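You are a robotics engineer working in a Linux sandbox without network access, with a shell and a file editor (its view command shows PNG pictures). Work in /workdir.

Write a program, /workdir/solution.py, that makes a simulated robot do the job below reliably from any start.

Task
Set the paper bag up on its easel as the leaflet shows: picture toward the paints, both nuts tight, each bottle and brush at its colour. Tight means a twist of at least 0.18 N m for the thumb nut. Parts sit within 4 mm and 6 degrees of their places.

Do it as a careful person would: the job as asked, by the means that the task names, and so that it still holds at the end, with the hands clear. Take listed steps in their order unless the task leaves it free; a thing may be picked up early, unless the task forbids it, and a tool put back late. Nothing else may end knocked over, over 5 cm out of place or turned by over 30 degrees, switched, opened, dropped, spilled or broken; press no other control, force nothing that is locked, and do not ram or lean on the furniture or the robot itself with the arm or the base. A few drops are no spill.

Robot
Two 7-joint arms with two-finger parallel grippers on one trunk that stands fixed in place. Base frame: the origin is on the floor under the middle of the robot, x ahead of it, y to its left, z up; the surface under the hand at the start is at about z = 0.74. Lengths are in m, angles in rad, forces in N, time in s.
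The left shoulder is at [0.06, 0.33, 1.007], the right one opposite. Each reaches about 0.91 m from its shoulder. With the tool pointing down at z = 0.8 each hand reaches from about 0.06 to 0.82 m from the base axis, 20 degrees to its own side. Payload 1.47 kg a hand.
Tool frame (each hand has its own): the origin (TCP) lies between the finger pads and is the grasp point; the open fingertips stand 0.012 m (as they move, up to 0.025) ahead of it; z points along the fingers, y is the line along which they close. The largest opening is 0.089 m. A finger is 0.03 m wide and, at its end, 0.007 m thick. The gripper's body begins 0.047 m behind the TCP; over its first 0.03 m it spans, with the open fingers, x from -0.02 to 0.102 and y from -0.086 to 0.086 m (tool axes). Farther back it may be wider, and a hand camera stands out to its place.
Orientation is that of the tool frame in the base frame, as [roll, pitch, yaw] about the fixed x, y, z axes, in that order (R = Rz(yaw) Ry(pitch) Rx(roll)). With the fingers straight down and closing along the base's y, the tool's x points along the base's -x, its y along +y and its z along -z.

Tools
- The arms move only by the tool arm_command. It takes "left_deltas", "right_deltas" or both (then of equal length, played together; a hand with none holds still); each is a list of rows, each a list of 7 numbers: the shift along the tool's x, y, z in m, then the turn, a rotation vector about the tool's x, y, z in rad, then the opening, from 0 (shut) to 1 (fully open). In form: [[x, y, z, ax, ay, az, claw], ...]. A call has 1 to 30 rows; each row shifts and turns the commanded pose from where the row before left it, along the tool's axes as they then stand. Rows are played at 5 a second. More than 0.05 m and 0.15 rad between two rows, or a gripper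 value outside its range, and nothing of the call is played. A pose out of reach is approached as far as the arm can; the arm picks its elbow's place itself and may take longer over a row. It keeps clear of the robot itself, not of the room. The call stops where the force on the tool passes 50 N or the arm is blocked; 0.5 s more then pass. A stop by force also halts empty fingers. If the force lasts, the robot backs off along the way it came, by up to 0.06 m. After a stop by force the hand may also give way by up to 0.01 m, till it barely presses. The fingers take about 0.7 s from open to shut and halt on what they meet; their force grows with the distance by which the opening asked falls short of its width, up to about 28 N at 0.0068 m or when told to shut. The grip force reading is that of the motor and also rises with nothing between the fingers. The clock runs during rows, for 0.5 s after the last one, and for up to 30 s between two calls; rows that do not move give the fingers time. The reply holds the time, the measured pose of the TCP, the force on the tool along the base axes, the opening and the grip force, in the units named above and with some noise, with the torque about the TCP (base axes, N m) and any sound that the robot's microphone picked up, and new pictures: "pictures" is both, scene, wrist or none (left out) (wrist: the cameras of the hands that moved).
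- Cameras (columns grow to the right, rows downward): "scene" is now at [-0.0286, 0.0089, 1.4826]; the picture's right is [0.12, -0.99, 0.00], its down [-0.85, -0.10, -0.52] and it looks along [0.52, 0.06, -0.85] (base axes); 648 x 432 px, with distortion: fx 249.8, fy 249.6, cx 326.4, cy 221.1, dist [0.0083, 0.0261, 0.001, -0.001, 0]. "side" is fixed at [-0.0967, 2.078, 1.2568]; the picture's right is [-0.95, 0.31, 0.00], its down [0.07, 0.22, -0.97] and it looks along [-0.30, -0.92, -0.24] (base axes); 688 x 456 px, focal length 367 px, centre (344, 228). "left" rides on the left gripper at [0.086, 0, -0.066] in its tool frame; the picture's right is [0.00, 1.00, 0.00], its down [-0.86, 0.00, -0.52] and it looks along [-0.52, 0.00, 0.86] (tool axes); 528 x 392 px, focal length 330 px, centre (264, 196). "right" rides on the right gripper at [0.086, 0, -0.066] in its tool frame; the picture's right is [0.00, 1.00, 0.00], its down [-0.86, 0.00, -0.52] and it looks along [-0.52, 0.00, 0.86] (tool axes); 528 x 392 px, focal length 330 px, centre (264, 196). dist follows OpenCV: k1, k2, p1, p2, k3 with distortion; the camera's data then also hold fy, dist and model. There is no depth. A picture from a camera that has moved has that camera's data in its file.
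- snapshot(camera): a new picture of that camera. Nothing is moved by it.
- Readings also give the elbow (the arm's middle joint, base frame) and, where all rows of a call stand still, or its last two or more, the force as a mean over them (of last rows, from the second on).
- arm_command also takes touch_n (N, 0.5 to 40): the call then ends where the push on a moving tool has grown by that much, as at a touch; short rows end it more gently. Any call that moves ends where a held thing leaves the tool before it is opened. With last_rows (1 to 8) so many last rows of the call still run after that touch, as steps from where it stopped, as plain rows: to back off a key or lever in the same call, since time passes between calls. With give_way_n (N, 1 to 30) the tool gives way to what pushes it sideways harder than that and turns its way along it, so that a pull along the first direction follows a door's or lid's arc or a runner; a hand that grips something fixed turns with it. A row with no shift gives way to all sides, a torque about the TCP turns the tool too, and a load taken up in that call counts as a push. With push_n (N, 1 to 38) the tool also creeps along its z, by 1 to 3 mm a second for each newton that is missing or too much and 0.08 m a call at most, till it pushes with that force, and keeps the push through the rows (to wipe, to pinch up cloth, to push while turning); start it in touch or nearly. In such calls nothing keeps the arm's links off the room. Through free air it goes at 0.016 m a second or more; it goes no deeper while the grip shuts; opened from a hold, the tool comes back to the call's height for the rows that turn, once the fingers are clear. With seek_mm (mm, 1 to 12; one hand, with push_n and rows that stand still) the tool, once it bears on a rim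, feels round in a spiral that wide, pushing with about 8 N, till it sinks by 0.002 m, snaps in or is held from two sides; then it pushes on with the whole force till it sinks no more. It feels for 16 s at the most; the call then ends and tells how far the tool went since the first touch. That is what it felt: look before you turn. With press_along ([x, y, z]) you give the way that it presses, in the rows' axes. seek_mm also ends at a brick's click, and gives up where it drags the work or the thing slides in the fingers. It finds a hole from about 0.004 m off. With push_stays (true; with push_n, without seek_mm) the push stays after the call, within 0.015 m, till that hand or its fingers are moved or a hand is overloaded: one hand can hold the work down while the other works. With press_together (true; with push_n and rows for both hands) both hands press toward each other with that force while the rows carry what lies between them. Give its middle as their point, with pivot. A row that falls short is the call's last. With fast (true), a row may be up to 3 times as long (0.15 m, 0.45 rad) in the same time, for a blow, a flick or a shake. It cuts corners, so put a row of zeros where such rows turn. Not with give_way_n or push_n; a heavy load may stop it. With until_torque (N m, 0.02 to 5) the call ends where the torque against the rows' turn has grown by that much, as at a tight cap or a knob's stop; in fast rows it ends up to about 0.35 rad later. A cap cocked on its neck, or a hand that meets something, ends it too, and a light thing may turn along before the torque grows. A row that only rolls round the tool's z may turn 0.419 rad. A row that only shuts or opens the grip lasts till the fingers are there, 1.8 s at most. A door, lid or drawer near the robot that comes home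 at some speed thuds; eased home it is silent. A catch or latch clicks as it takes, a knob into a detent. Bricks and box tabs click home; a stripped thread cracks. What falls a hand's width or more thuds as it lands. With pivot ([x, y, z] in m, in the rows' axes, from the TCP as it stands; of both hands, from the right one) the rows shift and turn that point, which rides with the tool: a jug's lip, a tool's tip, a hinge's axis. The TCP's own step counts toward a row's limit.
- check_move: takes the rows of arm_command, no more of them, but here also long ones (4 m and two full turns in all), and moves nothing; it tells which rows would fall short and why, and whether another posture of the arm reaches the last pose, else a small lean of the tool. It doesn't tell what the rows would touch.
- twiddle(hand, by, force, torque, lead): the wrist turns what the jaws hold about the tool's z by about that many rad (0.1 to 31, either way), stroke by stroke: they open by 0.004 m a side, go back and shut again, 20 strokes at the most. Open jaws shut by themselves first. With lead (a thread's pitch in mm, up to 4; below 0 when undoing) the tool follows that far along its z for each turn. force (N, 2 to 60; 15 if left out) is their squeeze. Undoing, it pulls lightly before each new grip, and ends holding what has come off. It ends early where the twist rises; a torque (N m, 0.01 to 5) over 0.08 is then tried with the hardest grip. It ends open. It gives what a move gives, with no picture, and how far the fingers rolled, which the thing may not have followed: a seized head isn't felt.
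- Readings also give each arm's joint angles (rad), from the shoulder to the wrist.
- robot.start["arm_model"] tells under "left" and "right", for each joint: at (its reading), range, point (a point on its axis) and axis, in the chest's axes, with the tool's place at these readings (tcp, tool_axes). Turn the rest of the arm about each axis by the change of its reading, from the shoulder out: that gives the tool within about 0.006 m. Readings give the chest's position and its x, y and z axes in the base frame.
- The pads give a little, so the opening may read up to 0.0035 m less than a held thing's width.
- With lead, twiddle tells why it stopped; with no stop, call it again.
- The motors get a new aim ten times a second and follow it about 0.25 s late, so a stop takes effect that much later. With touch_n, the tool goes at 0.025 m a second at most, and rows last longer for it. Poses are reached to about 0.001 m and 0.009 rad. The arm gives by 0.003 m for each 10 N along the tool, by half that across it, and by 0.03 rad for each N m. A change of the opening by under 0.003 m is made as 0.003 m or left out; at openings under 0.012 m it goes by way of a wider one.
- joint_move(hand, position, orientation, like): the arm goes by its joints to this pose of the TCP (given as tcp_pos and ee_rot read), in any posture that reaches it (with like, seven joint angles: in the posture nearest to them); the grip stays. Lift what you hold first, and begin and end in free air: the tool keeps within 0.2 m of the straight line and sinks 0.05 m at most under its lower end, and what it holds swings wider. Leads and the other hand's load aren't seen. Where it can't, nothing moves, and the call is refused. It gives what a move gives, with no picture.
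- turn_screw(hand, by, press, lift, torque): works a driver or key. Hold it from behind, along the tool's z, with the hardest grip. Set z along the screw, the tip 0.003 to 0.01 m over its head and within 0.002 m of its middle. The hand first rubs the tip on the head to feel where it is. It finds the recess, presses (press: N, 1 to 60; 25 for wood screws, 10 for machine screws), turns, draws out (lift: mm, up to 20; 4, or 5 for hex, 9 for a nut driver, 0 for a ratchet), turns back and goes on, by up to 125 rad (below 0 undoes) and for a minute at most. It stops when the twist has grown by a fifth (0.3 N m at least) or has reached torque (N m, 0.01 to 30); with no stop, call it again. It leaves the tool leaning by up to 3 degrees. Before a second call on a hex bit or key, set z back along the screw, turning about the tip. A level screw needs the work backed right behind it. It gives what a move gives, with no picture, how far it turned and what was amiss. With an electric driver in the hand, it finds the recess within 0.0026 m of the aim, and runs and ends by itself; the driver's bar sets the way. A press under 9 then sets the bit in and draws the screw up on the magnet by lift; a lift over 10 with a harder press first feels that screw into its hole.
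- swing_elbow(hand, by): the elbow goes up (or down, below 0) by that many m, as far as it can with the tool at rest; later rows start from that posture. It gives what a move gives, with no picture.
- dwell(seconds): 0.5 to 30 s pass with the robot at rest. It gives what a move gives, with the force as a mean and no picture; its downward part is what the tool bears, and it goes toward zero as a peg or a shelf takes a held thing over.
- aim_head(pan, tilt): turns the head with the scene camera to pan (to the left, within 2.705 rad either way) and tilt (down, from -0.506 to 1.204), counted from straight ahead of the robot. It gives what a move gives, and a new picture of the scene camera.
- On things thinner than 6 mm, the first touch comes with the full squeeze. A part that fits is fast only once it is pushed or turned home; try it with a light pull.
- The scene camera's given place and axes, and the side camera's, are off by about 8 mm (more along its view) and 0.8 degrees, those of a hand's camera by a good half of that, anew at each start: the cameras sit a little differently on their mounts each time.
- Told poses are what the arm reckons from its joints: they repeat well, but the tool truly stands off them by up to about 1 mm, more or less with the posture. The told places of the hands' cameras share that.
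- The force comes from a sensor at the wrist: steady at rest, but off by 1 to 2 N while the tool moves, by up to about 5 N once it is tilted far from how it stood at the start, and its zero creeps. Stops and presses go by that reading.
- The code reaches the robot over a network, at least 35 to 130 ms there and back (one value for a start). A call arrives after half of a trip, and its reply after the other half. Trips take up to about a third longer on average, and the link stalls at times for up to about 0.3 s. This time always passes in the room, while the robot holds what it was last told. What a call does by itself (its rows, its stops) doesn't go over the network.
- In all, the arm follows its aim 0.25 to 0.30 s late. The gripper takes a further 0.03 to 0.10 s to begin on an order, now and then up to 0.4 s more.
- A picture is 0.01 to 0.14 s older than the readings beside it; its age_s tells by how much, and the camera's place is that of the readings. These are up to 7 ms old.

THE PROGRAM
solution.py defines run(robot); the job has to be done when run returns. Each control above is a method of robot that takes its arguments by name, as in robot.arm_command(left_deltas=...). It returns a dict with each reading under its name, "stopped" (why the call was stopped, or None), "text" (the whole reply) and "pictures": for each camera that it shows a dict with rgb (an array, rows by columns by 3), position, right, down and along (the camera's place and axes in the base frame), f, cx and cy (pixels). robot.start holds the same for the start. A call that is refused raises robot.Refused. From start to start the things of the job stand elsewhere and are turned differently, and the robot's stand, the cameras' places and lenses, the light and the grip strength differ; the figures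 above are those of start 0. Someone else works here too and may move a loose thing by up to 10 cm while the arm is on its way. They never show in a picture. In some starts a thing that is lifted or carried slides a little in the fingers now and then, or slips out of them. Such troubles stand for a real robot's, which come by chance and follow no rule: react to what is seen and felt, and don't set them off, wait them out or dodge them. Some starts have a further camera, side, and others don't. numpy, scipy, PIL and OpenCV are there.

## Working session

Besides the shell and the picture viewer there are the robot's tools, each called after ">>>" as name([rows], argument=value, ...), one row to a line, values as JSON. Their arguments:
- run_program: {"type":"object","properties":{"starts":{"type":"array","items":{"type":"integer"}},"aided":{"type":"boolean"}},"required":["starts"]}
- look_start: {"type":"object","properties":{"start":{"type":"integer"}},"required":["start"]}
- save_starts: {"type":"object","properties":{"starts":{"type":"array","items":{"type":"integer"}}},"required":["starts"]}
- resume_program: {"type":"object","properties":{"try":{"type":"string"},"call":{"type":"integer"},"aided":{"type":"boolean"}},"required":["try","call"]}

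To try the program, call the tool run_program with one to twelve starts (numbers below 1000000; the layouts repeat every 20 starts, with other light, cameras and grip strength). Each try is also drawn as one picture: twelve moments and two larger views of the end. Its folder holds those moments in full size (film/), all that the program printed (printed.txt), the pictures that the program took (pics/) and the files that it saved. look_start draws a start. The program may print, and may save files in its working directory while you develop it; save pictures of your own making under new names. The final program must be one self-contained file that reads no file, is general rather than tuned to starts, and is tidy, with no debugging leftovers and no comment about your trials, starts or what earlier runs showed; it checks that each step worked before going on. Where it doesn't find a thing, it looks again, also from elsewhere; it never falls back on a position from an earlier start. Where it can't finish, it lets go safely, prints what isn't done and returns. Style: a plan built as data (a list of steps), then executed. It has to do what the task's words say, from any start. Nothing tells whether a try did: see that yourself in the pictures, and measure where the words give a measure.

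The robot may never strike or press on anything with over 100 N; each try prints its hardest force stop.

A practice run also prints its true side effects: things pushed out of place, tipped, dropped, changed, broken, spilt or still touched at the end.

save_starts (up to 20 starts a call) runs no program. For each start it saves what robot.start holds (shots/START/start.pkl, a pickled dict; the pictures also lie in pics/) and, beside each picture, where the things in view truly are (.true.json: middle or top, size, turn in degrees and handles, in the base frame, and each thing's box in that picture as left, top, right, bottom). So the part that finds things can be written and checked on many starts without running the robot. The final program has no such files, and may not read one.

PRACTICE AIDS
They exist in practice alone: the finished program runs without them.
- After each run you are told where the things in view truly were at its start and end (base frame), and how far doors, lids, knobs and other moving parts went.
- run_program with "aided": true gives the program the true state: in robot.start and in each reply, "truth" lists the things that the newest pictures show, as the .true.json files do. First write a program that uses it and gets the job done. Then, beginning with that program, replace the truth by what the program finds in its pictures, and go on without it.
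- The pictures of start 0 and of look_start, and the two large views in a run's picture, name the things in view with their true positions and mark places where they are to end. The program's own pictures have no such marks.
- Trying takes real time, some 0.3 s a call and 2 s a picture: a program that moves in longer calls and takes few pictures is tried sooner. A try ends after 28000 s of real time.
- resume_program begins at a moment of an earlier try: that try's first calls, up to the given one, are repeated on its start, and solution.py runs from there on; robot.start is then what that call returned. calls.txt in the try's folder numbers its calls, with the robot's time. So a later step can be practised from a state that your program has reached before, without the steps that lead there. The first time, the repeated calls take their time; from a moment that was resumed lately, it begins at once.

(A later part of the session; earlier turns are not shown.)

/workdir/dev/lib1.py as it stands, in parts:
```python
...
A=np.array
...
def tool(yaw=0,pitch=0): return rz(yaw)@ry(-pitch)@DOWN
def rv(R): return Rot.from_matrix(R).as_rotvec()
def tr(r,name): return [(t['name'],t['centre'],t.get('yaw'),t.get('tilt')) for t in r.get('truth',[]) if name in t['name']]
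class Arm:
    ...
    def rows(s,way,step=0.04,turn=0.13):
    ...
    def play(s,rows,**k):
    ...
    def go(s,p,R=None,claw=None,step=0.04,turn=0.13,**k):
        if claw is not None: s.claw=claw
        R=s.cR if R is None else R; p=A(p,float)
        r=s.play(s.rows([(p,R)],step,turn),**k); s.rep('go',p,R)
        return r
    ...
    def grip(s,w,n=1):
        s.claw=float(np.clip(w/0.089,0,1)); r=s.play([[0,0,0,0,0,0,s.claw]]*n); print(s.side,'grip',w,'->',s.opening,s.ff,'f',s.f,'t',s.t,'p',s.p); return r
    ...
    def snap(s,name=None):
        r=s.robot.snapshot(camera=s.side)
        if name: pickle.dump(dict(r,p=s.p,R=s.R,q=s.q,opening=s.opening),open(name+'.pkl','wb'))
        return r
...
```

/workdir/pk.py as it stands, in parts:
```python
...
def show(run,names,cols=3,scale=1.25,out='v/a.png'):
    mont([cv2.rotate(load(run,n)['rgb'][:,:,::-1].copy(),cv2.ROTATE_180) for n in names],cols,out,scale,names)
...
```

```bash
cd /workdir && ls . dev runs && cat dev/lib1.py && cat dev/e7.py && cat pk.py mont.py && cat runs/008_start12/printed.txt
```

```text
.:
dev
dump.py
mont.py
pics
pk.py
runs
shots
solution.py
start0
v

dev:
e1.py
e2.py
e3.py
e4.py
e5.py
e6.py
e7.py
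lib0.py
lib1.py

runs:
002_start11
003_start16
004_start16
005_start16
006_start12
006_start2
006_start22
007_start12
008_start12
import numpy as np, cv2, pickle
from scipy.spatial.transform import Rotation as Rot
np.set_printoptions(suppress=True,linewidth=200,precision=4)
A=np.array
DOWN=A([[-1.,0,0],[0,1,0],[0,0,-1]])
CAMP=A([0.086,0,-0.066]); _a=np.arctan2(0.5175,0.8557)
CAMR=A([[0,1,0],[-np.cos(_a),0,-np.sin(_a)],[-np.sin(_a),0,np.cos(_a)]]).T
def rz(a): return Rot.from_euler('z',a,degrees=True).as_matrix()
def ry(a): return Rot.from_euler('y',a,degrees=True).as_matrix()
def rx(a): return Rot.from_euler('x',a,degrees=True).as_matrix()
def tool(yaw=0,pitch=0): return rz(yaw)@ry(-pitch)@DOWN
def rv(R): return Rot.from_matrix(R).as_rotvec()
def tr(r,name): return [(t['name'],t['centre'],t.get('yaw'),t.get('tilt')) for t in r.get('truth',[]) if name in t['name']]
class Arm:
    def __init__(s,robot,side,r=None):
        s.robot=robot; s.side=side; s.read(r or robot.start); s.claw=min(1,s.opening/0.089); s.cp,s.cR=s.p,s.R
    def read(s,r):
        s.r=r; s.p=A(r[s.side+'_tcp_pos'],float); s.R=Rot.from_euler('xyz',r[s.side+'_ee_rot']).as_matrix()
        s.opening=r[s.side+'_opening']; s.f=A(r[s.side+'_wrist_force']); s.t=A(r[s.side+'_ft_torque']); s.q=A(r[s.side+'_joint angles']); s.ff=r[s.side+'_finger_force']
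    def rows(s,way,step=0.04,turn=0.13):
        p,R=s.cp,s.cR; rows=[]
        for (p1,R1) in way:
            p1=A(p1,float); R1=R if R1 is None else R1
            w=rv(R.T@R1)
            n=max(1,int(np.ceil(max(np.linalg.norm(p1-p)/step,np.linalg.norm(w)/turn))))
            d=(p1-p)/n; dR=Rot.from_rotvec(w/n).as_matrix()
            for i in range(n):
                rows.append([*map(float,R.T@d),*map(float,w/n),s.claw]); R=R@dR
            p=p1
        return rows
    def play(s,rows,**k):
        for i in range(0,len(rows),30):
            r=s.robot.arm_command(**{s.side+'_deltas':rows[i:i+30]},**k); s.read(r)
            p0=s.cp
            for w in rows[i:i+30]:
                s.cp=s.cp+s.cR@A(w[:3]); s.cR=s.cR@Rot.from_rotvec(w[3:6]).as_matrix()
            if r['stopped']:
                print('STOPPED',r['stopped'][:70]); d=s.cp-p0
                s.cp=p0+d*((s.p-p0)@d)/max(d@d,1e-9); break
        return r
    def rep(s,what,p,R):
        print(s.side[0],what,np.round(p,4),'err',np.round((s.p-p)*1e3,1),np.round(np.degrees(rv(s.R@R.T)),2),'f',s.f,'t',s.t,'o',s.opening,'q',np.round(s.q,2))
    def go(s,p,R=None,claw=None,step=0.04,turn=0.13,**k):
        if claw is not None: s.claw=claw
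        R=s.cR if R is None else R; p=A(p,float)
        r=s.play(s.rows([(p,R)],step,turn),**k); s.rep('go',p,R)
        return r
    def settle(s,p,R,n=3,gain=1.0):
        p=A(p,float)
        for i in range(n):
            e=p-s.p; w=rv(R@s.R.T)
            if np.linalg.norm(e)<0.0003 and np.linalg.norm(w)<0.002: break
            s.play(s.rows([(s.cp+gain*e,Rot.from_rotvec(gain*w).as_matrix()@s.cR)])); s.rep('settle',p,R)
    def grip(s,w,n=1):
        s.claw=float(np.clip(w/0.089,0,1)); r=s.play([[0,0,0,0,0,0,s.claw]]*n); print(s.side,'grip',w,'->',s.opening,s.ff,'f',s.f,'t',s.t,'p',s.p); return r
    def look(s,target,dist,yaw=0,pitch=0,name=None):
        R=tool(yaw,pitch); c=A(target)-dist*(R@CAMR[:,2]); p=c-R@CAMP
        s.go(p,R); return s.snap(name)
    def snap(s,name=None):
        r=s.robot.snapshot(camera=s.side)
        if name: pickle.dump(dict(r,p=s.p,R=s.R,q=s.q,opening=s.opening),open(name+'.pkl','wb'))
        return r
    def check(s,way):
        r=s.robot.check_move(**{s.side+'_deltas':s.rows(way,9,9)}); print('CHECK',{k:v for k,v in r.items() if k not in('truth','pictures')}); return r
def tail(r): return r['text'].split('head pan')[1][20:], r['stopped'] and r['stopped'][:150]
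def run(robot):
    L=Arm(robot,'left'); R=Arm(robot,'right'); R.claw=0
    S=A([0.513,-0.0275,0]); bottom=0.966; th=np.radians(20)
    def pose(yaw,bottom):
        Rt=tool(yaw,20); a=0.025-(0.010-0.0015-0.015*np.sin(th))/np.cos(th)
        return S+[0,0,bottom+0.010]-a*Rt[:,2],Rt
    R.grip(0.04)
    R.go(R.cp+[0,0,0.004]); R.go(*pose(0,bottom))
    L.snap('tilt0')
    turned=0; tight=False
    for k in range(24):
        R.grip(0)
        way=[pose(-a,bottom-0.001*(turned+a)/360) for a in np.linspace(0,135,9)[1:]]
        y0=rv(R.R@tool(0,20).T)[2]
        r=R.play(R.rows(way,turn=0.44),until_torque=0.2,fast=True)
        did=np.degrees(y0-rv(R.R@tool(0,20).T)[2]); turned+=did
        print('stroke',k,r['time'],round(did),round(turned),R.f,R.t,R.opening,tail(r))
        if r['stopped']:
            R.cp,R.cR=R.p,R.R; break
        R.claw=0.04/0.089
        r=R.play([[0,0,0,0,0,0,R.claw]]+R.rows([pose(-a,bottom-0.001*turned/360) for a in np.linspace(135,0,7)[1:]],turn=0.44),fast=True)
        if k%4==0: r=L.snap(f'tilt_{k}'); print(tr(r,'nut')[0],tr(r,'base'))
    r=robot.dwell(seconds=0.5); print(r['right_ft_torque'])
    r=L.snap('tight'); print(tr(r,'nut')[0],tr(r,'base'),tr(r,'upright'))
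    for tq in (0.25,0.4,0.6,0.9):
        R.grip(0.04); R.go(*pose(0,bottom-0.001*turned/360)); t0=R.t.copy(); R.grip(0)
        way=[pose(-a,bottom-0.001*turned/360) for a in np.linspace(0,60,31)[1:]]
        r=R.play(R.rows(way),until_torque=tq); R.cp,R.cR=R.p,R.R
        print('final',tq,r['time'],np.degrees(rv(R.R@tool(0,20).T)[2]),t0,R.t,R.opening,tail(r))
        r=L.snap('tight'); print(tr(r,'nut')[0],tr(r,'base'),tr(r,'upright'))
    R.grip(0.04); R.go(R.cp+[0,0,0.05])
import pickle,cv2,numpy as np,sys
from mont import mont
def load(run,name):
    r=pickle.load(open(f'runs/{run}/{name}.pkl','rb'))
    return list(r['pictures'].values())[0]
def show(run,names,cols=3,scale=1.25,out='v/a.png'):
    mont([cv2.rotate(load(run,n)['rgb'][:,:,::-1].copy(),cv2.ROTATE_180) for n in names],cols,out,scale,names)
A=np.array
def proj(pic,P):
    P=np.asarray(P,float); d=P-pic['position']
    z=d@pic['along']; x=d@pic['right']/z; y=d@pic['down']/z
    if 'dist' in pic:
        k1,k2,p1,p2,k3=pic['dist']; r2=x*x+y*y; s=1+k1*r2+k2*r2**2+k3*r2**3
        x,y=x*s+2*p1*x*y+p2*(r2+2*x*x),y*s+p1*(r2+2*y*y)+2*p2*x*y
    return np.stack([pic['cx']+pic['f']*x,pic['cy']+pic.get('fy',pic['f'])*y],-1)
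def ortho(pic,c,sx,sy,z,res):
    xs=c[0]+sx/2-(np.arange(int(sx/res))+.5)*res; ys=c[1]+sy/2-(np.arange(int(sy/res))+.5)*res
    X,Y=np.meshgrid(xs,ys,indexing='ij'); uv=proj(pic,np.stack([X,Y,np.full_like(X,z)],-1)).astype(np.float32)
    return cv2.remap(pic['rgb'][:,:,::-1].copy(),uv[...,0]-.5,uv[...,1]-.5,cv2.INTER_CUBIC)
def start(s): return pickle.load(open(f'shots/{s}/start.pkl','rb'))
def truth(s):
    import glob,json
    th={}
    for f in sorted(glob.glob(f'shots/{s}/pics/*.true.json')):
        for t in json.load(open(f))['things']: th[(t['name'],tuple(t['centre']))]=t
    return list(th.values())
def basepos(s):
    b=[t for t in truth(s) if 'bag' in t['name'] and 'gift' in t['name']][0]['centre']
    return A([b[0]-0.072,b[1]-0.28])
import sys,cv2,numpy as np
def mont(files,cols,out,scale=1.0,labels=None):
    ims=[cv2.imread(f) if isinstance(f,str) else f for f in files]
    ims=[cv2.resize(i,None,fx=scale,fy=scale,interpolation=cv2.INTER_CUBIC if scale>1 else cv2.INTER_AREA) if scale!=1 else i.copy() for i in ims]
    h=max(i.shape[0] for i in ims); w=max(i.shape[1] for i in ims)
    rows=(len(ims)+cols-1)//cols
    M=np.zeros((rows*h,cols*w,3),np.uint8)
    for k,i in enumerate(ims):
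        l=labels[k] if labels else (files[k].split('/')[-1] if isinstance(files[k],str) else str(k))
        cv2.putText(i,l,(4,14),0,0.5,(0,255,255),1)
        M[k//cols*h:k//cols*h+i.shape[0],k%cols*w:k%cols*w+i.shape[1]]=i
    cv2.imwrite(out,M)
if __name__=='__main__':
    mont(sys.argv[4:],int(sys.argv[2]),sys.argv[1],float(sys.argv[3]))
right grip 0.04 -> 0.0403 0.0 f [0.  0.  0.2] t [0. 0. 0.] p [ 0.5121 -0.0271  0.9922]
r go [ 0.5121 -0.0271  0.9963] err [0.1 0.  0.3] [0. 0. 0.] f [-0.2 -0.2 -0.2] t [ 0.03 -0.04  0.  ] o 0.0403 q [ 0.72  0.23 -0.14  1.67  0.03  1.24 -2.06]
r go [ 0.5057 -0.0275  0.9961] err [ 0.5  9.7 10.1] [-0.86  2.62 -4.54] f [13.1 21.6 10.6] t [-1.09  1.99 -2.76] o 0.0403 q [ 0.78  0.07 -0.09  1.91 -0.26  0.96 -2.25]
right grip 0 -> 0.0 20.3 f [12.6 21.4 13.3] t [-1.07  1.89 -2.8 ] p [ 0.5064 -0.0181  1.0079]
STOPPED stopped in row 3 (right hand): the torque grew by the amount asked; th
stroke 0 117.7 20 20 [0.3 0.5 1.6] [-0.06  0.04 -0.03] 0.0 ('2]\nstopped in row 3 (right hand): the torque grew by the amount asked; the commanded pose is now the measured one', 'stopped in row 3 (right hand): the torque grew by the amount asked; the commanded pose is now the measured one')
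[0.16, 0.03, 0.23]
('thumb nut', [0.512, -0.028, 0.973], 42.0, 0) [('easel base', [0.478, 0.046, 0.764], -90.0, 0)] [('grooved upright', [0.513, 0.12, 0.865], -90.0, 0), ('grooved upright', [0.513, -0.028, 0.865], -90.0, 0)]
right grip 0.04 -> 0.0399 0.1 f [-0.6 -1.9  0.7] t [0.17 0.06 0.24] p [ 0.5048 -0.0228  1.0076]
r go [ 0.5057 -0.0275  0.9961] err [-4.6 11.1  6. ] [-1.67  0.78 -6.89] f [ 0.4 27.6  6.5] t [-1.25  0.79 -3.6 ] o 0.0399 q [ 0.75  0.06 -0.04  1.94 -0.33  0.95 -2.15]
right grip 0 -> 0.0 22.1 f [ 0.5 26.5 10.6] t [-1.18  0.56 -3.51] p [ 0.5013 -0.0155  1.006 ]
STOPPED stopped in row 15 (right hand): the torque grew by the amount asked; t
final 0.25 126.7 -26.634259087723294 [-1.25  0.79 -3.6 ] [ 0.04 -0.06  0.08] 0.0 ('2]\nstopped in row 15 (right hand): the torque grew by the amount asked; the commanded pose is now the measured one', 'stopped in row 15 (right hand): the torque grew by the amount asked; the commanded pose is now the measured one')
('thumb nut', [0.522, -0.03, 0.973], 22.0, 3) [('easel base', [0.478, 0.046, 0.764], -90.0, 0)] [('grooved upright', [0.516, 0.119, 0.865], -90.0, 2), ('grooved upright', [0.517, -0.029, 0.865], -90.0, 3)]
right grip 0.04 -> 0.0399 0.1 f [-0.3 -0.1  0. ] t [ 0.   -0.02  0.04] p [ 0.5068 -0.0237  1.0058]
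r go [ 0.5057 -0.0275  0.9961] err [-3.  13.5  6.1] [-1.32  0.18 -5.79] f [ 0.6 28.8  5.2] t [-1.26  0.67 -3.84] o 0.0399 q [ 0.73  0.06 -0.02  1.94 -0.33  0.93 -2.16]
right grip 0 -> 0.0262 27.3 f [ 0.3 27.9  4.6] t [-1.36  0.7  -3.88] p [ 0.5026 -0.0148  1.002 ]
STOPPED stopped in row 16 (right hand): the torque grew by the amount asked; t
final 0.4 134.8 -27.309401902609054 [-1.26  0.67 -3.84] [0.08 0.01 0.06] 0.0258 ('2]\nstopped in row 16 (right hand): the torque grew by the amount asked; the commanded pose is now the measured one', 'stopped in row 16 (right hand): the torque grew by the amount asked; the commanded pose is now the measured one')
('thumb nut', [0.518, -0.029, 0.973], -1.0, 1) [('easel base', [0.478, 0.046, 0.764], -90.0, 0)] [('grooved upright', [0.513, 0.119, 0.865], -90.0, 0), ('grooved upright', [0.515, -0.028, 0.865], -90.0, 1)]
right grip 0.04 -> 0.0399 0.0 f [ 0.2 -0.5  0. ] t [0.06 0.02 0.03] p [ 0.5075 -0.024   1.0016]
r go [ 0.5057 -0.0275  0.9961] err [-2.6 13.9  5.8] [-1.44 -0.16 -5.83] f [ 2.6 29.1  3.2] t [-1.27  0.51 -3.89] o 0.0403 q [ 0.71  0.06  0.    1.95 -0.34  0.93 -2.15]
right grip 0 -> 0.0 20.7 f [ 1.2 30.3  7.6] t [-1.34  0.06 -4.12] p [ 0.5035 -0.0122  1.0062]
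STOPPED stopped in row 17 (right hand): the torque grew by the amount asked; t
final 0.6 143.3 -27.42965216213473 [-1.27  0.51 -3.89] [0.08 0.06 0.04] 0.0 ('2]\nstopped in row 17 (right hand): the torque grew by the amount asked; the commanded pose is now the measured one', 'stopped in row 17 (right hand): the torque grew by the amount asked; the commanded pose is now the measured one')
('thumb nut', [0.52, -0.03, 0.973], -39.0, 2) [('easel base', [0.478, 0.046, 0.764], -90.0, 0)] [('grooved upright', [0.514, 0.119, 0.865], -90.0, 1), ('grooved upright', [0.516, -0.029, 0.865], -90.0, 2)]
right grip 0.04 -> 0.0399 0.0 f [-0.1 -0.3  0.1] t [ 0.06 -0.01  0.02] p [ 0.5067 -0.0214  1.0059]
r go [ 0.5057 -0.0275  0.9961] err [-3.1 15.1  6.7] [-1.97  0.15 -5.91] f [ 2.3 32.9  4.2] t [-1.47  0.62 -4.37] o 0.0399 q [ 0.69  0.07  0.03  1.93 -0.34  0.95 -2.15]
right grip 0 -> 0.0 22.1 f [ 2.1 32.2  8.5] t [-1.46  0.41 -4.48] p [ 0.5029 -0.0124  1.0063]
STOPPED stopped in row 17 (right hand): the torque grew by the amount asked; t
final 0.9 152.2 -30.108015050982157 [-1.47  0.62 -4.37] [0.02 0.03 0.  ] 0.0 ('2]\nstopped in row 17 (right hand): the torque grew by the amount asked; the commanded pose is now the measured one', 'stopped in row 17 (right hand): the torque grew by the amount asked; the commanded pose is now the measured one')
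('thumb nut', [0.52, -0.031, 0.973], -81.0, 2) [('easel base', [0.478, 0.046, 0.764], -90.0, 0)] [('grooved upright', [0.515, 0.119, 0.865], -90.0, 1), ('grooved upright', [0.516, -0.029, 0.865], -90.0, 2)]
right grip 0.04 -> 0.0399 0.0 f [ 0.  -0.2  0.2] t [0.03 0.   0.02] p [ 0.5068 -0.0221  1.0056]
r go [ 0.5068 -0.0221  1.0567] err [ 0.2 -0.2 -1.1] [ 0.12 -0.01  0.04] f [ 0.  -0.4  0. ] t [0.05 0.   0.01] o 0.0399 q [ 0.71  0.1   0.03  1.73 -0.36  1.2  -1.77]
```

View /workdir/runs/008_start12/film.png

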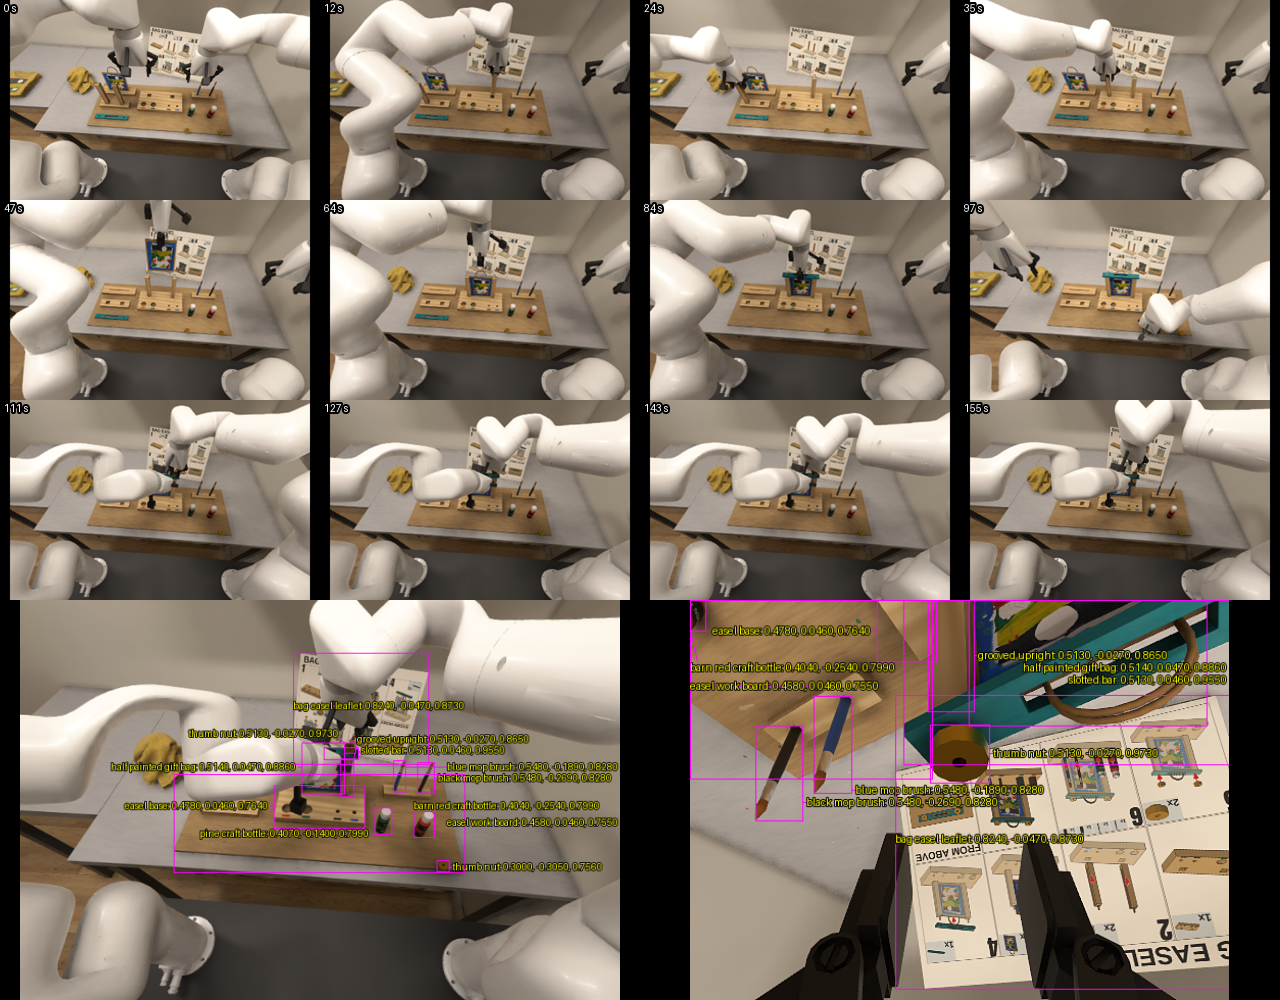

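```bash
cd /workdir && cat > dev/e8.py <<'EOF'
def tail(r): return r['stopped'] and r['stopped'][:100]
def run(robot):
    L=Arm(robot,'left'); R=Arm(robot,'right'); R.claw=0
    L.go(L.cp+[-0.06,0.12,0.0]); L.go(L.cp+[0,0.08,0.05])
    S=A([0.513,-0.0275,0]); bottom=0.966; TH=16; th=np.radians(TH)
    def pose(yaw,bottom):
        Rt=tool(yaw,TH); a=0.025-(0.010-0.0015-0.015*np.sin(th))/np.cos(th)
        return S+[0,0,bottom+0.010]-a*Rt[:,2],Rt
    R.grip(0.04)
    Y0=55; SW=90
    R.go(R.cp+[0,0,0.004]); R.go(*pose(Y0,bottom))
    turned=0; tight=False
    for k in range(32):
        R.grip(0); t0=R.t.copy(); f0=R.f.copy()
        way=[pose(Y0-a,bottom-0.001*(turned+a)/360) for a in np.linspace(0,SW,13)[1:]]
        y0=rv(R.R@tool(0,TH).T)[2]
        r=R.play(R.rows(way,turn=0.14),until_torque=0.25)
        did=np.degrees(y0-rv(R.R@tool(0,TH).T)[2]); turned+=did
        print('stroke',k,r['time'],round(did),round(turned),'grip',f0,t0,'end',R.f,R.t,R.opening,tail(r))
        if r['stopped']:
            R.cp,R.cR=R.p,R.R
            if did<SW-15 and turned>1500: break
        R.claw=0.04/0.089
        r=R.play([[0,0,0,0,0,0,R.claw]]+R.rows([pose(Y0-a,bottom-0.001*turned/360) for a in np.linspace(did,0,5)[1:]],turn=0.44),fast=True)
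        if k%6==0: r=R.snap(f'tilt_{k}'); print(tr(r,'nut'),tr(r,'base'))
    r=robot.dwell(seconds=0.5); print(r['right_ft_torque'])
    r=R.snap('tight'); print(tr(r,'nut'),tr(r,'base'),tr(r,'upright'))
    for tq in (0.3,0.4,0.6):
        R.grip(0.04); R.go(*pose(Y0,bottom-0.001*turned/360)); t0=R.t.copy(); R.grip(0); t1=R.t.copy()
        way=[pose(Y0-a,bottom-0.001*turned/360) for a in np.linspace(0,45,31)[1:]]
        r=R.play(R.rows(way),until_torque=tq); R.cp,R.cR=R.p,R.R
        print('final',tq,r['time'],np.degrees(rv(R.R@tool(0,TH).T)[2]),t0,t1,R.t,R.f,R.opening,tail(r),r['text'][-200:])
        r=R.snap('tight'); print(tr(r,'nut'),tr(r,'base'),tr(r,'upright'))
    R.grip(0.04); R.go(R.cp+[0,0,0.05])
EOF
cat dev/lib1.py dev/e8.py > solution.py
```

```text
(no output)
```

>>> resume_program(try="006_start12", call=68, aided=true)

```text
start 12: the program ran to its end; ended at 304 s after 102 calls; force stops 0; side effects: none; picture: runs/009_start12/film.png
truly, at the start (base frame, m): grooved upright middle [0.443, 0.371, 0.859], turned -90.0 degrees; grooved upright middle [0.443, 0.281, 0.859], turned -90.0 degrees; half painted gift bag middle [0.55, 0.326, 0.86], turned -90.0 degrees; slotted bar middle [0.353, 0.326, 0.754], turned -90.0 degrees; barn red craft bottle middle [0.404, -0.254, 0.799], turned -122.0 degrees; pine craft bottle middle [0.407, -0.14, 0.799], turned 61.0 degrees; black mop brush middle [0.548, -0.269, 0.828], turned -90.0 degrees; blue mop brush middle [0.548, -0.189, 0.828], turned -90.0 degrees; thumb nut middle [0.298, -0.117, 0.756], turned 68.0 degrees; thumb nut middle [0.3, -0.305, 0.756], turned 106.0 degrees; easel base middle [0.478, 0.046, 0.764], turned -90.0 degrees; easel work board middle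 [0.458, 0.046, 0.755], turned -90.0 degrees; bag easel leaflet middle [0.824, -0.047, 0.873], turned -102.0 degrees
truly, at the end (base frame, m): grooved upright middle [0.513, 0.119, 0.865], turned -90.0 degrees; grooved upright middle [0.513, -0.028, 0.865], turned -92.0 degrees; half painted gift bag middle [0.513, 0.045, 0.886], turned -90.0 degrees; slotted bar middle [0.512, 0.045, 0.955], turned -90.0 degrees; barn red craft bottle middle [0.404, -0.254, 0.799], turned -122.0 degrees; pine craft bottle middle [0.407, -0.14, 0.799], turned 61.0 degrees; black mop brush middle [0.548, -0.269, 0.828], turned -90.0 degrees; blue mop brush middle [0.548, -0.189, 0.828], turned -90.0 degrees; thumb nut middle [0.513, -0.028, 0.967], turned 51.0 degrees; thumb nut middle [0.3, -0.305, 0.756], turned 106.0 degrees; easel base middle [0.478, 0.045, 0.764], turned -90.0 degrees; easel work board middle [0.458, 0.046, 0.755], turned -90.0 degrees; bag easel leaflet middle [0.824, -0.047, 0.873], turned -102.0 degrees
1), ('thumb nut', [0.3, -0.305, 0.756], 106.0, 0)] [('easel base', [0.478, 0.045, 0.764], -90.0, 0)] [('grooved upright', [0.511, 0.119, 0.865], -90.0, 1), ('grooved upright', [0.512, -0.028, 0.865], -91.0, 1)]
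right grip 0.04 -> 0.0403 0.0 f [ 0.3 -0.3  0.4] t [0.07 0.05 0.03] p [ 0.5082 -0.0304  0.9896]
r go [ 0.5098 -0.0321  0.9896] err [-0.1  0.5  0. ] [-0.03 -0.02  0.09] f [ 0.1 -0.1  0.4] t [0.03 0.02 0.02] o 0.0403 q [-0.75  1.02  1.78  1.93 -1.06  1.29 -2.86]
right grip 0 -> 0.0281 27.7 f [ 0.2 -0.7  0.2] t [0.05 0.03 0.01] p [ 0.5099 -0.0318  0.9893]
STOPPED stopped in row 16 (right hand): the torque grew by the amount asked; t
final 0.4 291.2 33.48824822894554 [0.03 0.02 0.02] [0.05 0.03 0.01] [0.08 0.12 0.  ] [ 0.3 -0.4  0.5] 0.0258 stopped in row 16 (right hand): the torque grew by the amount asked; the commanded pose is now the m axes: [[1.0, 0.0, 0.0], [0.0, 1.0, 0.0], [0.0, 0.0, 1.0]]
head pan, tilt: [0.072, 0.962]
stopped in row 16 (right hand): the torque grew by the amount asked; the commanded pose is now the measured one
[('thumb nut', [0.513, -0.028, 0.967], 57.0, 0), ('thumb nut', [0.3, -0.305, 0.756], 106.0, 0)] [('easel base', [0.478, 0.045, 0.764], -90.0, 0)] [('grooved upright', [0.512, 0.119, 0.865], -90.0, 1), ('grooved upright', [0.513, -0.028, 0.865], -92.0, 0)]
right grip 0.04 -> 0.0403 0.0 f [ 0.5 -0.1  0.4] t [0.03 0.08 0.02] p [ 0.5089 -0.0307  0.9896]
r go [ 0.5098 -0.0321  0.9896] err [-0.2  0.9 -0.4] [-0.17 -0.12  0.27] f [ 0.3 -0.5  0.4] t [0.07 0.04 0.03] o 0.0403 q [-0.75  1.02  1.78  1.93 -1.06  1.29 -2.86]
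right grip 0 -> 0.0281 28.1 f [ 0.4 -1.2  0.5] t [0.07 0.06 0.01] p [ 0.5099 -0.0322  0.9895]
final 0.6 301.9 10.462360411489145 [0.07 0.04 0.03] [0.07 0.06 0.01] [0.07 0.07 0.28] [ 0.5 -0.2  0.2] 0.0281 None right joints allow a turn about the tool's z of: [5.585, -1.047]
chest position: [-0.0001, 0.0001, 1.007]
chest axes: [[1.0, 0.0, 0.0], [0.0, 1.0, 0.0], [0.0, 0.0, 1.0]]
head pan, tilt: [0.072, 0.962]
[('thumb nut', [0.513, -0.028, 0.967], 51.0, 0), ('thumb nut', [0.3, -0.305, 0.756], 106.0, 0)] [('easel base', [0.478, 0.045, 0.764], -90.0, 0)] [('grooved upright', [0.513, 0.119, 0.865], -90.0, 0), ('grooved upright', [0.513, -0.028, 0.865], -92.0, 0)]
right grip 0.04 -> 0.0399 0.0 f [ 0.3 -0.5  0.3] t [0.09 0.05 0.03] p [ 0.508  -0.0288  0.9895]
r go [ 0.508  -0.0289  1.0394] err [-0.4 -1.1  0.1] [-0.    0.   -0.63] f [ 0.5 -0.2  0.3] t [0.05 0.08 0.01] o 0.0399 q [-0.7   0.73  1.76  1.83 -0.96  1.36 -2.1 ]
```

```bash
cd /workdir && grep -v '^right grip' runs/009_start12/printed.txt | cut -c1-330
```

```text
l go [0.3225 0.1405 1.0626] err [-1.1 -0.9 -1. ] [0. 0. 0.] f [-0.8 -0.3 -0.1] t [ 0.03 -0.08  0.07] o 0.0448 q [ 1.22 -1.26 -0.29  2.9  -1.02  0.95 -2.07]
l go [0.3225 0.2205 1.1126] err [-1.9 -0.9 -0.2] [-0.04  0.02 -0.05] f [-1.  -0.5 -0.1] t [ 0.05 -0.11  0.1 ] o 0.0448 q [ 1.17 -1.56 -0.3   2.83 -0.89  1.19 -2.39]
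r go [ 0.5121 -0.0271  0.9963] err [-0.1  0.   0.4] [0. 0. 0.] f [-0.3 -0.4  0.1] t [ 0.07 -0.05  0.  ] o 0.0403 q [ 0.72  0.23 -0.14  1.67  0.03  1.24 -2.06]
r go [ 0.5098 -0.0321  0.9957] err [-0.6  0.   0.3] [-0.17  0.08 -0.2 ] f [0.2 0.  0.4] t [0.02 0.02 0.01] o 0.0403 q [-0.72  1.1   1.83  1.91 -1.13  1.38 -2.82]
stroke 0 125.2 90 90 grip [ 0.  -0.1  0.5] [0.03 0.01 0.  ] end [0.9 0.7 2.5] [ 0.19 -0.21  0.04] 0.0258 None
[('thumb nut', [0.513, -0.028, 0.973], -12.0, 0), ('thumb nut', [0.3, -0.305, 0.756], 106.0, 0)] [('easel base', [0.478, 0.046, 0.764], -90.0, 0)]
stroke 1 131.1 90 180 grip [0.2 0.2 0.9] [-0.03  0.03  0.01] end [0.2 0.7 0.1] [ 0.21 -0.07  0.01] 0.0258 None
stroke 2 137.2 90 271 grip [ 0.4 -0.2  0.7] [0.03 0.04 0.03] end [0.3 0.9 0. ] [ 0.24 -0.06  0.03] 0.0258 None
stroke 3 143.2 90 361 grip [0.  0.1 1.2] [-0.02  0.01  0.  ] end [0.3 1.3 2.9] [ 0.19 -0.14  0.04] 0.0258 None
stroke 4 149.2 90 451 grip [ 0.  -0.1  0.6] [0.01 0.03 0.02] end [ 0.   1.3 -0.1] [ 0.25 -0.06  0.05] 0.0258 None
stroke 5 155.3 90 541 grip [ 0.  -0.1  0.5] [0.   0.02 0.01] end [0.5 0.8 0.9] [ 0.18 -0.04  0.05] 0.0258 None
stroke 6 161.9 90 630 grip [ 0.1 -0.1  0.5] [0.02 0.02 0.01] end [0.1 0.8 0.1] [ 0.19 -0.01  0.03] 0.0258 None
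[('thumb nut', [0.513, -0.027, 0.971], 168.0, 0), ('thumb nut', [0.3, -0.305, 0.756], 106.0, 0)] [('easel base', [0.478, 0.046, 0.764], -90.0, 0)]
stroke 7 168.0 90 721 grip [ 0.2 -0.3  0.8] [0.02 0.03 0.01] end [-0.1  0.5  0.8] [0.09 0.01 0.04] 0.0258 None
stroke 8 174.2 90 811 grip [0.1 0.  0.6] [-0.01  0.02  0.01] end [-0.5  1.2  0.1] [ 0.23 -0.08  0.05] 0.0258 None
stroke 9 180.1 90 901 grip [-0.1  0.   0.6] [0.   0.   0.01] end [-0.6  1.   2.6] [ 0.16 -0.08  0.03] 0.0258 None
stroke 10 186.5 90 991 grip [ 0.2 -0.3  0.6] [0.03 0.02 0.02] end [-0.3  1.   3.1] [ 0.18 -0.05  0.03] 0.0258 None
stroke 11 192.9 90 1081 grip [ 0.  -0.4  0.5] [ 0.04 -0.01  0.01] end [0.7 1.5 2.9] [ 0.16 -0.01  0.04] 0.0258 None
stroke 12 198.7 90 1172 grip [ 0.  -0.2  0.6] [0.05 0.02 0.01] end [-0.1  2.9  2. ] [ 0.09 -0.03  0.06] 0.0258 None
[('thumb nut', [0.513, -0.027, 0.97], -13.0, 0), ('thumb nut', [0.3, -0.305, 0.756], 106.0, 0)] [('easel base', [0.478, 0.046, 0.764], -90.0, 0)]
stroke 13 204.8 90 1261 grip [ 0.  -0.3  0.6] [0.02 0.01 0.01] end [0.2 3.9 0.5] [ 0.23 -0.01  0.08] 0.0258 None
stroke 14 211.9 90 1351 grip [0.1 0.  0.7] [0.04 0.06 0.01] end [0.6 4.3 0.2] [0.05 0.05 0.1 ] 0.0258 None
STOPPED stopped in row 8 (right hand): the held thing left the tool; the comma
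stroke 15 218.5 58 1409 grip [ 0.3 -0.1  0.3] [0.02 0.05 0.02] end [0.  0.1 1. ] [0.05 0.03 0.01] 0.0 stopped in row 8 (right hand): the held thing left the tool; the commanded pose is now the measured 
stroke 16 224.6 90 1499 grip [ 0.2 -0.2  0.7] [0.03 0.05 0.03] end [ 0.   0.8 -0.6] [ 0.16 -0.04  0.02] 0.0258 None
stroke 17 230.7 90 1589 grip [ 0.1 -0.3  0.6] [0.03 0.04 0.01] end [ 0.9  0.2 -0.1] [ 0.25 -0.01  0.03] 0.0258 None
stroke 18 236.6 90 1680 grip [-0.2 -0.4  0.7] [0.11 0.04 0.03] end [0.3 0.7 2.5] [ 0.23 -0.05  0.03] 0.0258 None
[('thumb nut', [0.513, -0.028, 0.968], -148.0, 0), ('thumb nut', [0.3, -0.305, 0.756], 106.0, 0)] [('easel base', [0.478, 0.045, 0.764], -90.0, 0)]
stroke 19 242.8 90 1770 grip [ 0.2 -0.1  0.6] [0.03 0.05 0.01] end [0.  0.5 2.4] [ 0.16 -0.01  0.05] 0.0258 None
stroke 20 249.0 90 1860 grip [ 0.3 -0.4  0.7] [0.04 0.04 0.02] end [0.2 0.8 2.9] [ 0.2  -0.02  0.01] 0.0258 None
stroke 21 256.5 90 1950 grip [-0.3  0.1  0.4] [0.14 0.15 0.03] end [0.  0.4 2.4] [ 0.1  -0.01  0.04] 0.0258 None
stroke 22 262.5 90 2040 grip [ 0.  -0.2  1.4] [0.06 0.02 0.01] end [-0.5  0.3  2.7] [0.17 0.03 0.06] 0.0258 None
stroke 23 268.5 90 2130 grip [ 0.2 -0.5  0.6] [0.06 0.01 0.02] end [-0.8  0.2  2.3] [0.24 0.03 0.07] 0.0258 None
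STOPPED stopped in row 10 (right hand): the torque grew by the amount asked; t
stroke 24 274.0 62 2192 grip [-0.1 -0.4  0.9] [0.11 0.16 0.04] end [ 1.1 -0.9  0.4] [ 0.12  0.07 -0.24] 0.0258 stopped in row 10 (right hand): the torque grew by the amount asked; the commanded pose is now the m
[0.08, -0.01, -0.14]
[('thumb nut', [0.514, -0.033, 0.967], 61.0, 1), ('thumb nut', [0.3, -0.305, 0.756], 106.0, 0)] [('easel base', [0.478, 0.045, 0.764], -90.0, 0)] [('grooved upright', [0.512, 0.117, 0.865], -90.0, 1), ('grooved upright', [0.514, -0.03, 0.865], -91.0, 1)]
r go [ 0.5098 -0.0321  0.9896] err [-0.7  1.   0.2] [0.29 0.04 0.73] f [ 0.3 -0.6  0.7] t [0.08 0.05 0.03] o 0.0403 q [-0.76  1.03  1.78  1.93 -1.06  1.28 -2.87]
STOPPED stopped in row 15 (right hand): the torque grew by the amount asked; t
final 0.3 283.5 36.09813599603214 [0.08 0.05 0.03] [0.05 0.03 0.03] [0.12 0.02 0.  ] [ 0.3 -1.4  0.5] 0.0258 stopped in row 15 (right hand): the torque grew by the amount asked; the commanded pose is now the m .0, 0.0001], [0.0, 1.0, -0.0001], [-0.0001, 0.0001, 1.0]]
head pan, tilt: [0.072, 0.962]
stopped in row 15 (right hand): the torque grew by the amount asked; the commanded pose is now the measured one
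[('thumb nut', [0.511, -0.028, 0.967], 59.0, 1), ('thumb nut', [0.3, -0.305, 0.756], 106.0, 0)] [('easel base', [0.478, 0.045, 0.764], -90.0, 0)] [('grooved upright', [0.511, 0.119, 0.865], -90.0, 1), ('grooved upright', [0.512, -0.028, 0.865], -91.0, 1)]
r go [ 0.5098 -0.0321  0.9896] err [-0.1  0.5  0. ] [-0.03 -0.02  0.09] f [ 0.1 -0.1  0.4] t [0.03 0.02 0.02] o 0.0403 q [-0.75  1.02  1.78  1.93 -1.06  1.29 -2.86]
STOPPED stopped in row 16 (right hand): the torque grew by the amount asked; t
final 0.4 291.2 33.48824822894554 [0.03 0.02 0.02] [0.05 0.03 0.01] [0.08 0.12 0.  ] [ 0.3 -0.4  0.5] 0.0258 stopped in row 16 (right hand): the torque grew by the amount asked; the commanded pose is now the m axes: [[1.0, 0.0, 0.0], [0.0, 1.0, 0.0], [0.0, 0.0, 1.0]]
head pan, tilt: [0.072, 0.962]
stopped in row 16 (right hand): the torque grew by the amount asked; the commanded pose is now the measured one
[('thumb nut', [0.513, -0.028, 0.967], 57.0, 0), ('thumb nut', [0.3, -0.305, 0.756], 106.0, 0)] [('easel base', [0.478, 0.045, 0.764], -90.0, 0)] [('grooved upright', [0.512, 0.119, 0.865], -90.0, 1), ('grooved upright', [0.513, -0.028, 0.865], -92.0, 0)]
r go [ 0.5098 -0.0321  0.9896] err [-0.2  0.9 -0.4] [-0.17 -0.12  0.27] f [ 0.3 -0.5  0.4] t [0.07 0.04 0.03] o 0.0403 q [-0.75  1.02  1.78  1.93 -1.06  1.29 -2.86]
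final 0.6 301.9 10.462360411489145 [0.07 0.04 0.03] [0.07 0.06 0.01] [0.07 0.07 0.28] [ 0.5 -0.2  0.2] 0.0281 None right joints allow a turn about the tool's z of: [5.585, -1.047]
chest position: [-0.0001, 0.0001, 1.007]
chest axes: [[1.0, 0.0, 0.0], [0.0, 1.0, 0.0], [0.0, 0.0, 1.0]]
head pan, tilt: [0.072, 0.962]
[('thumb nut', [0.513, -0.028, 0.967], 51.0, 0), ('thumb nut', [0.3, -0.305, 0.756], 106.0, 0)] [('easel base', [0.478, 0.045, 0.764], -90.0, 0)] [('grooved upright', [0.513, 0.119, 0.865], -90.0, 0), ('grooved upright', [0.513, -0.028, 0.865], -92.0, 0)]
r go [ 0.508  -0.0289  1.0394] err [-0.4 -1.1  0.1] [-0.    0.   -0.63] f [ 0.5 -0.2  0.3] t [0.05 0.08 0.01] o 0.0399 q [-0.7   0.73  1.76  1.83 -0.96  1.36 -2.1 ]
```

```bash
cd /workdir && python -c "
from pk import *
show('003_start16',['up1top','upfront','bagtop','bar','base','baseL','baseR','brush','nut'],3,1.0)
"
```

```text
(no output)
```

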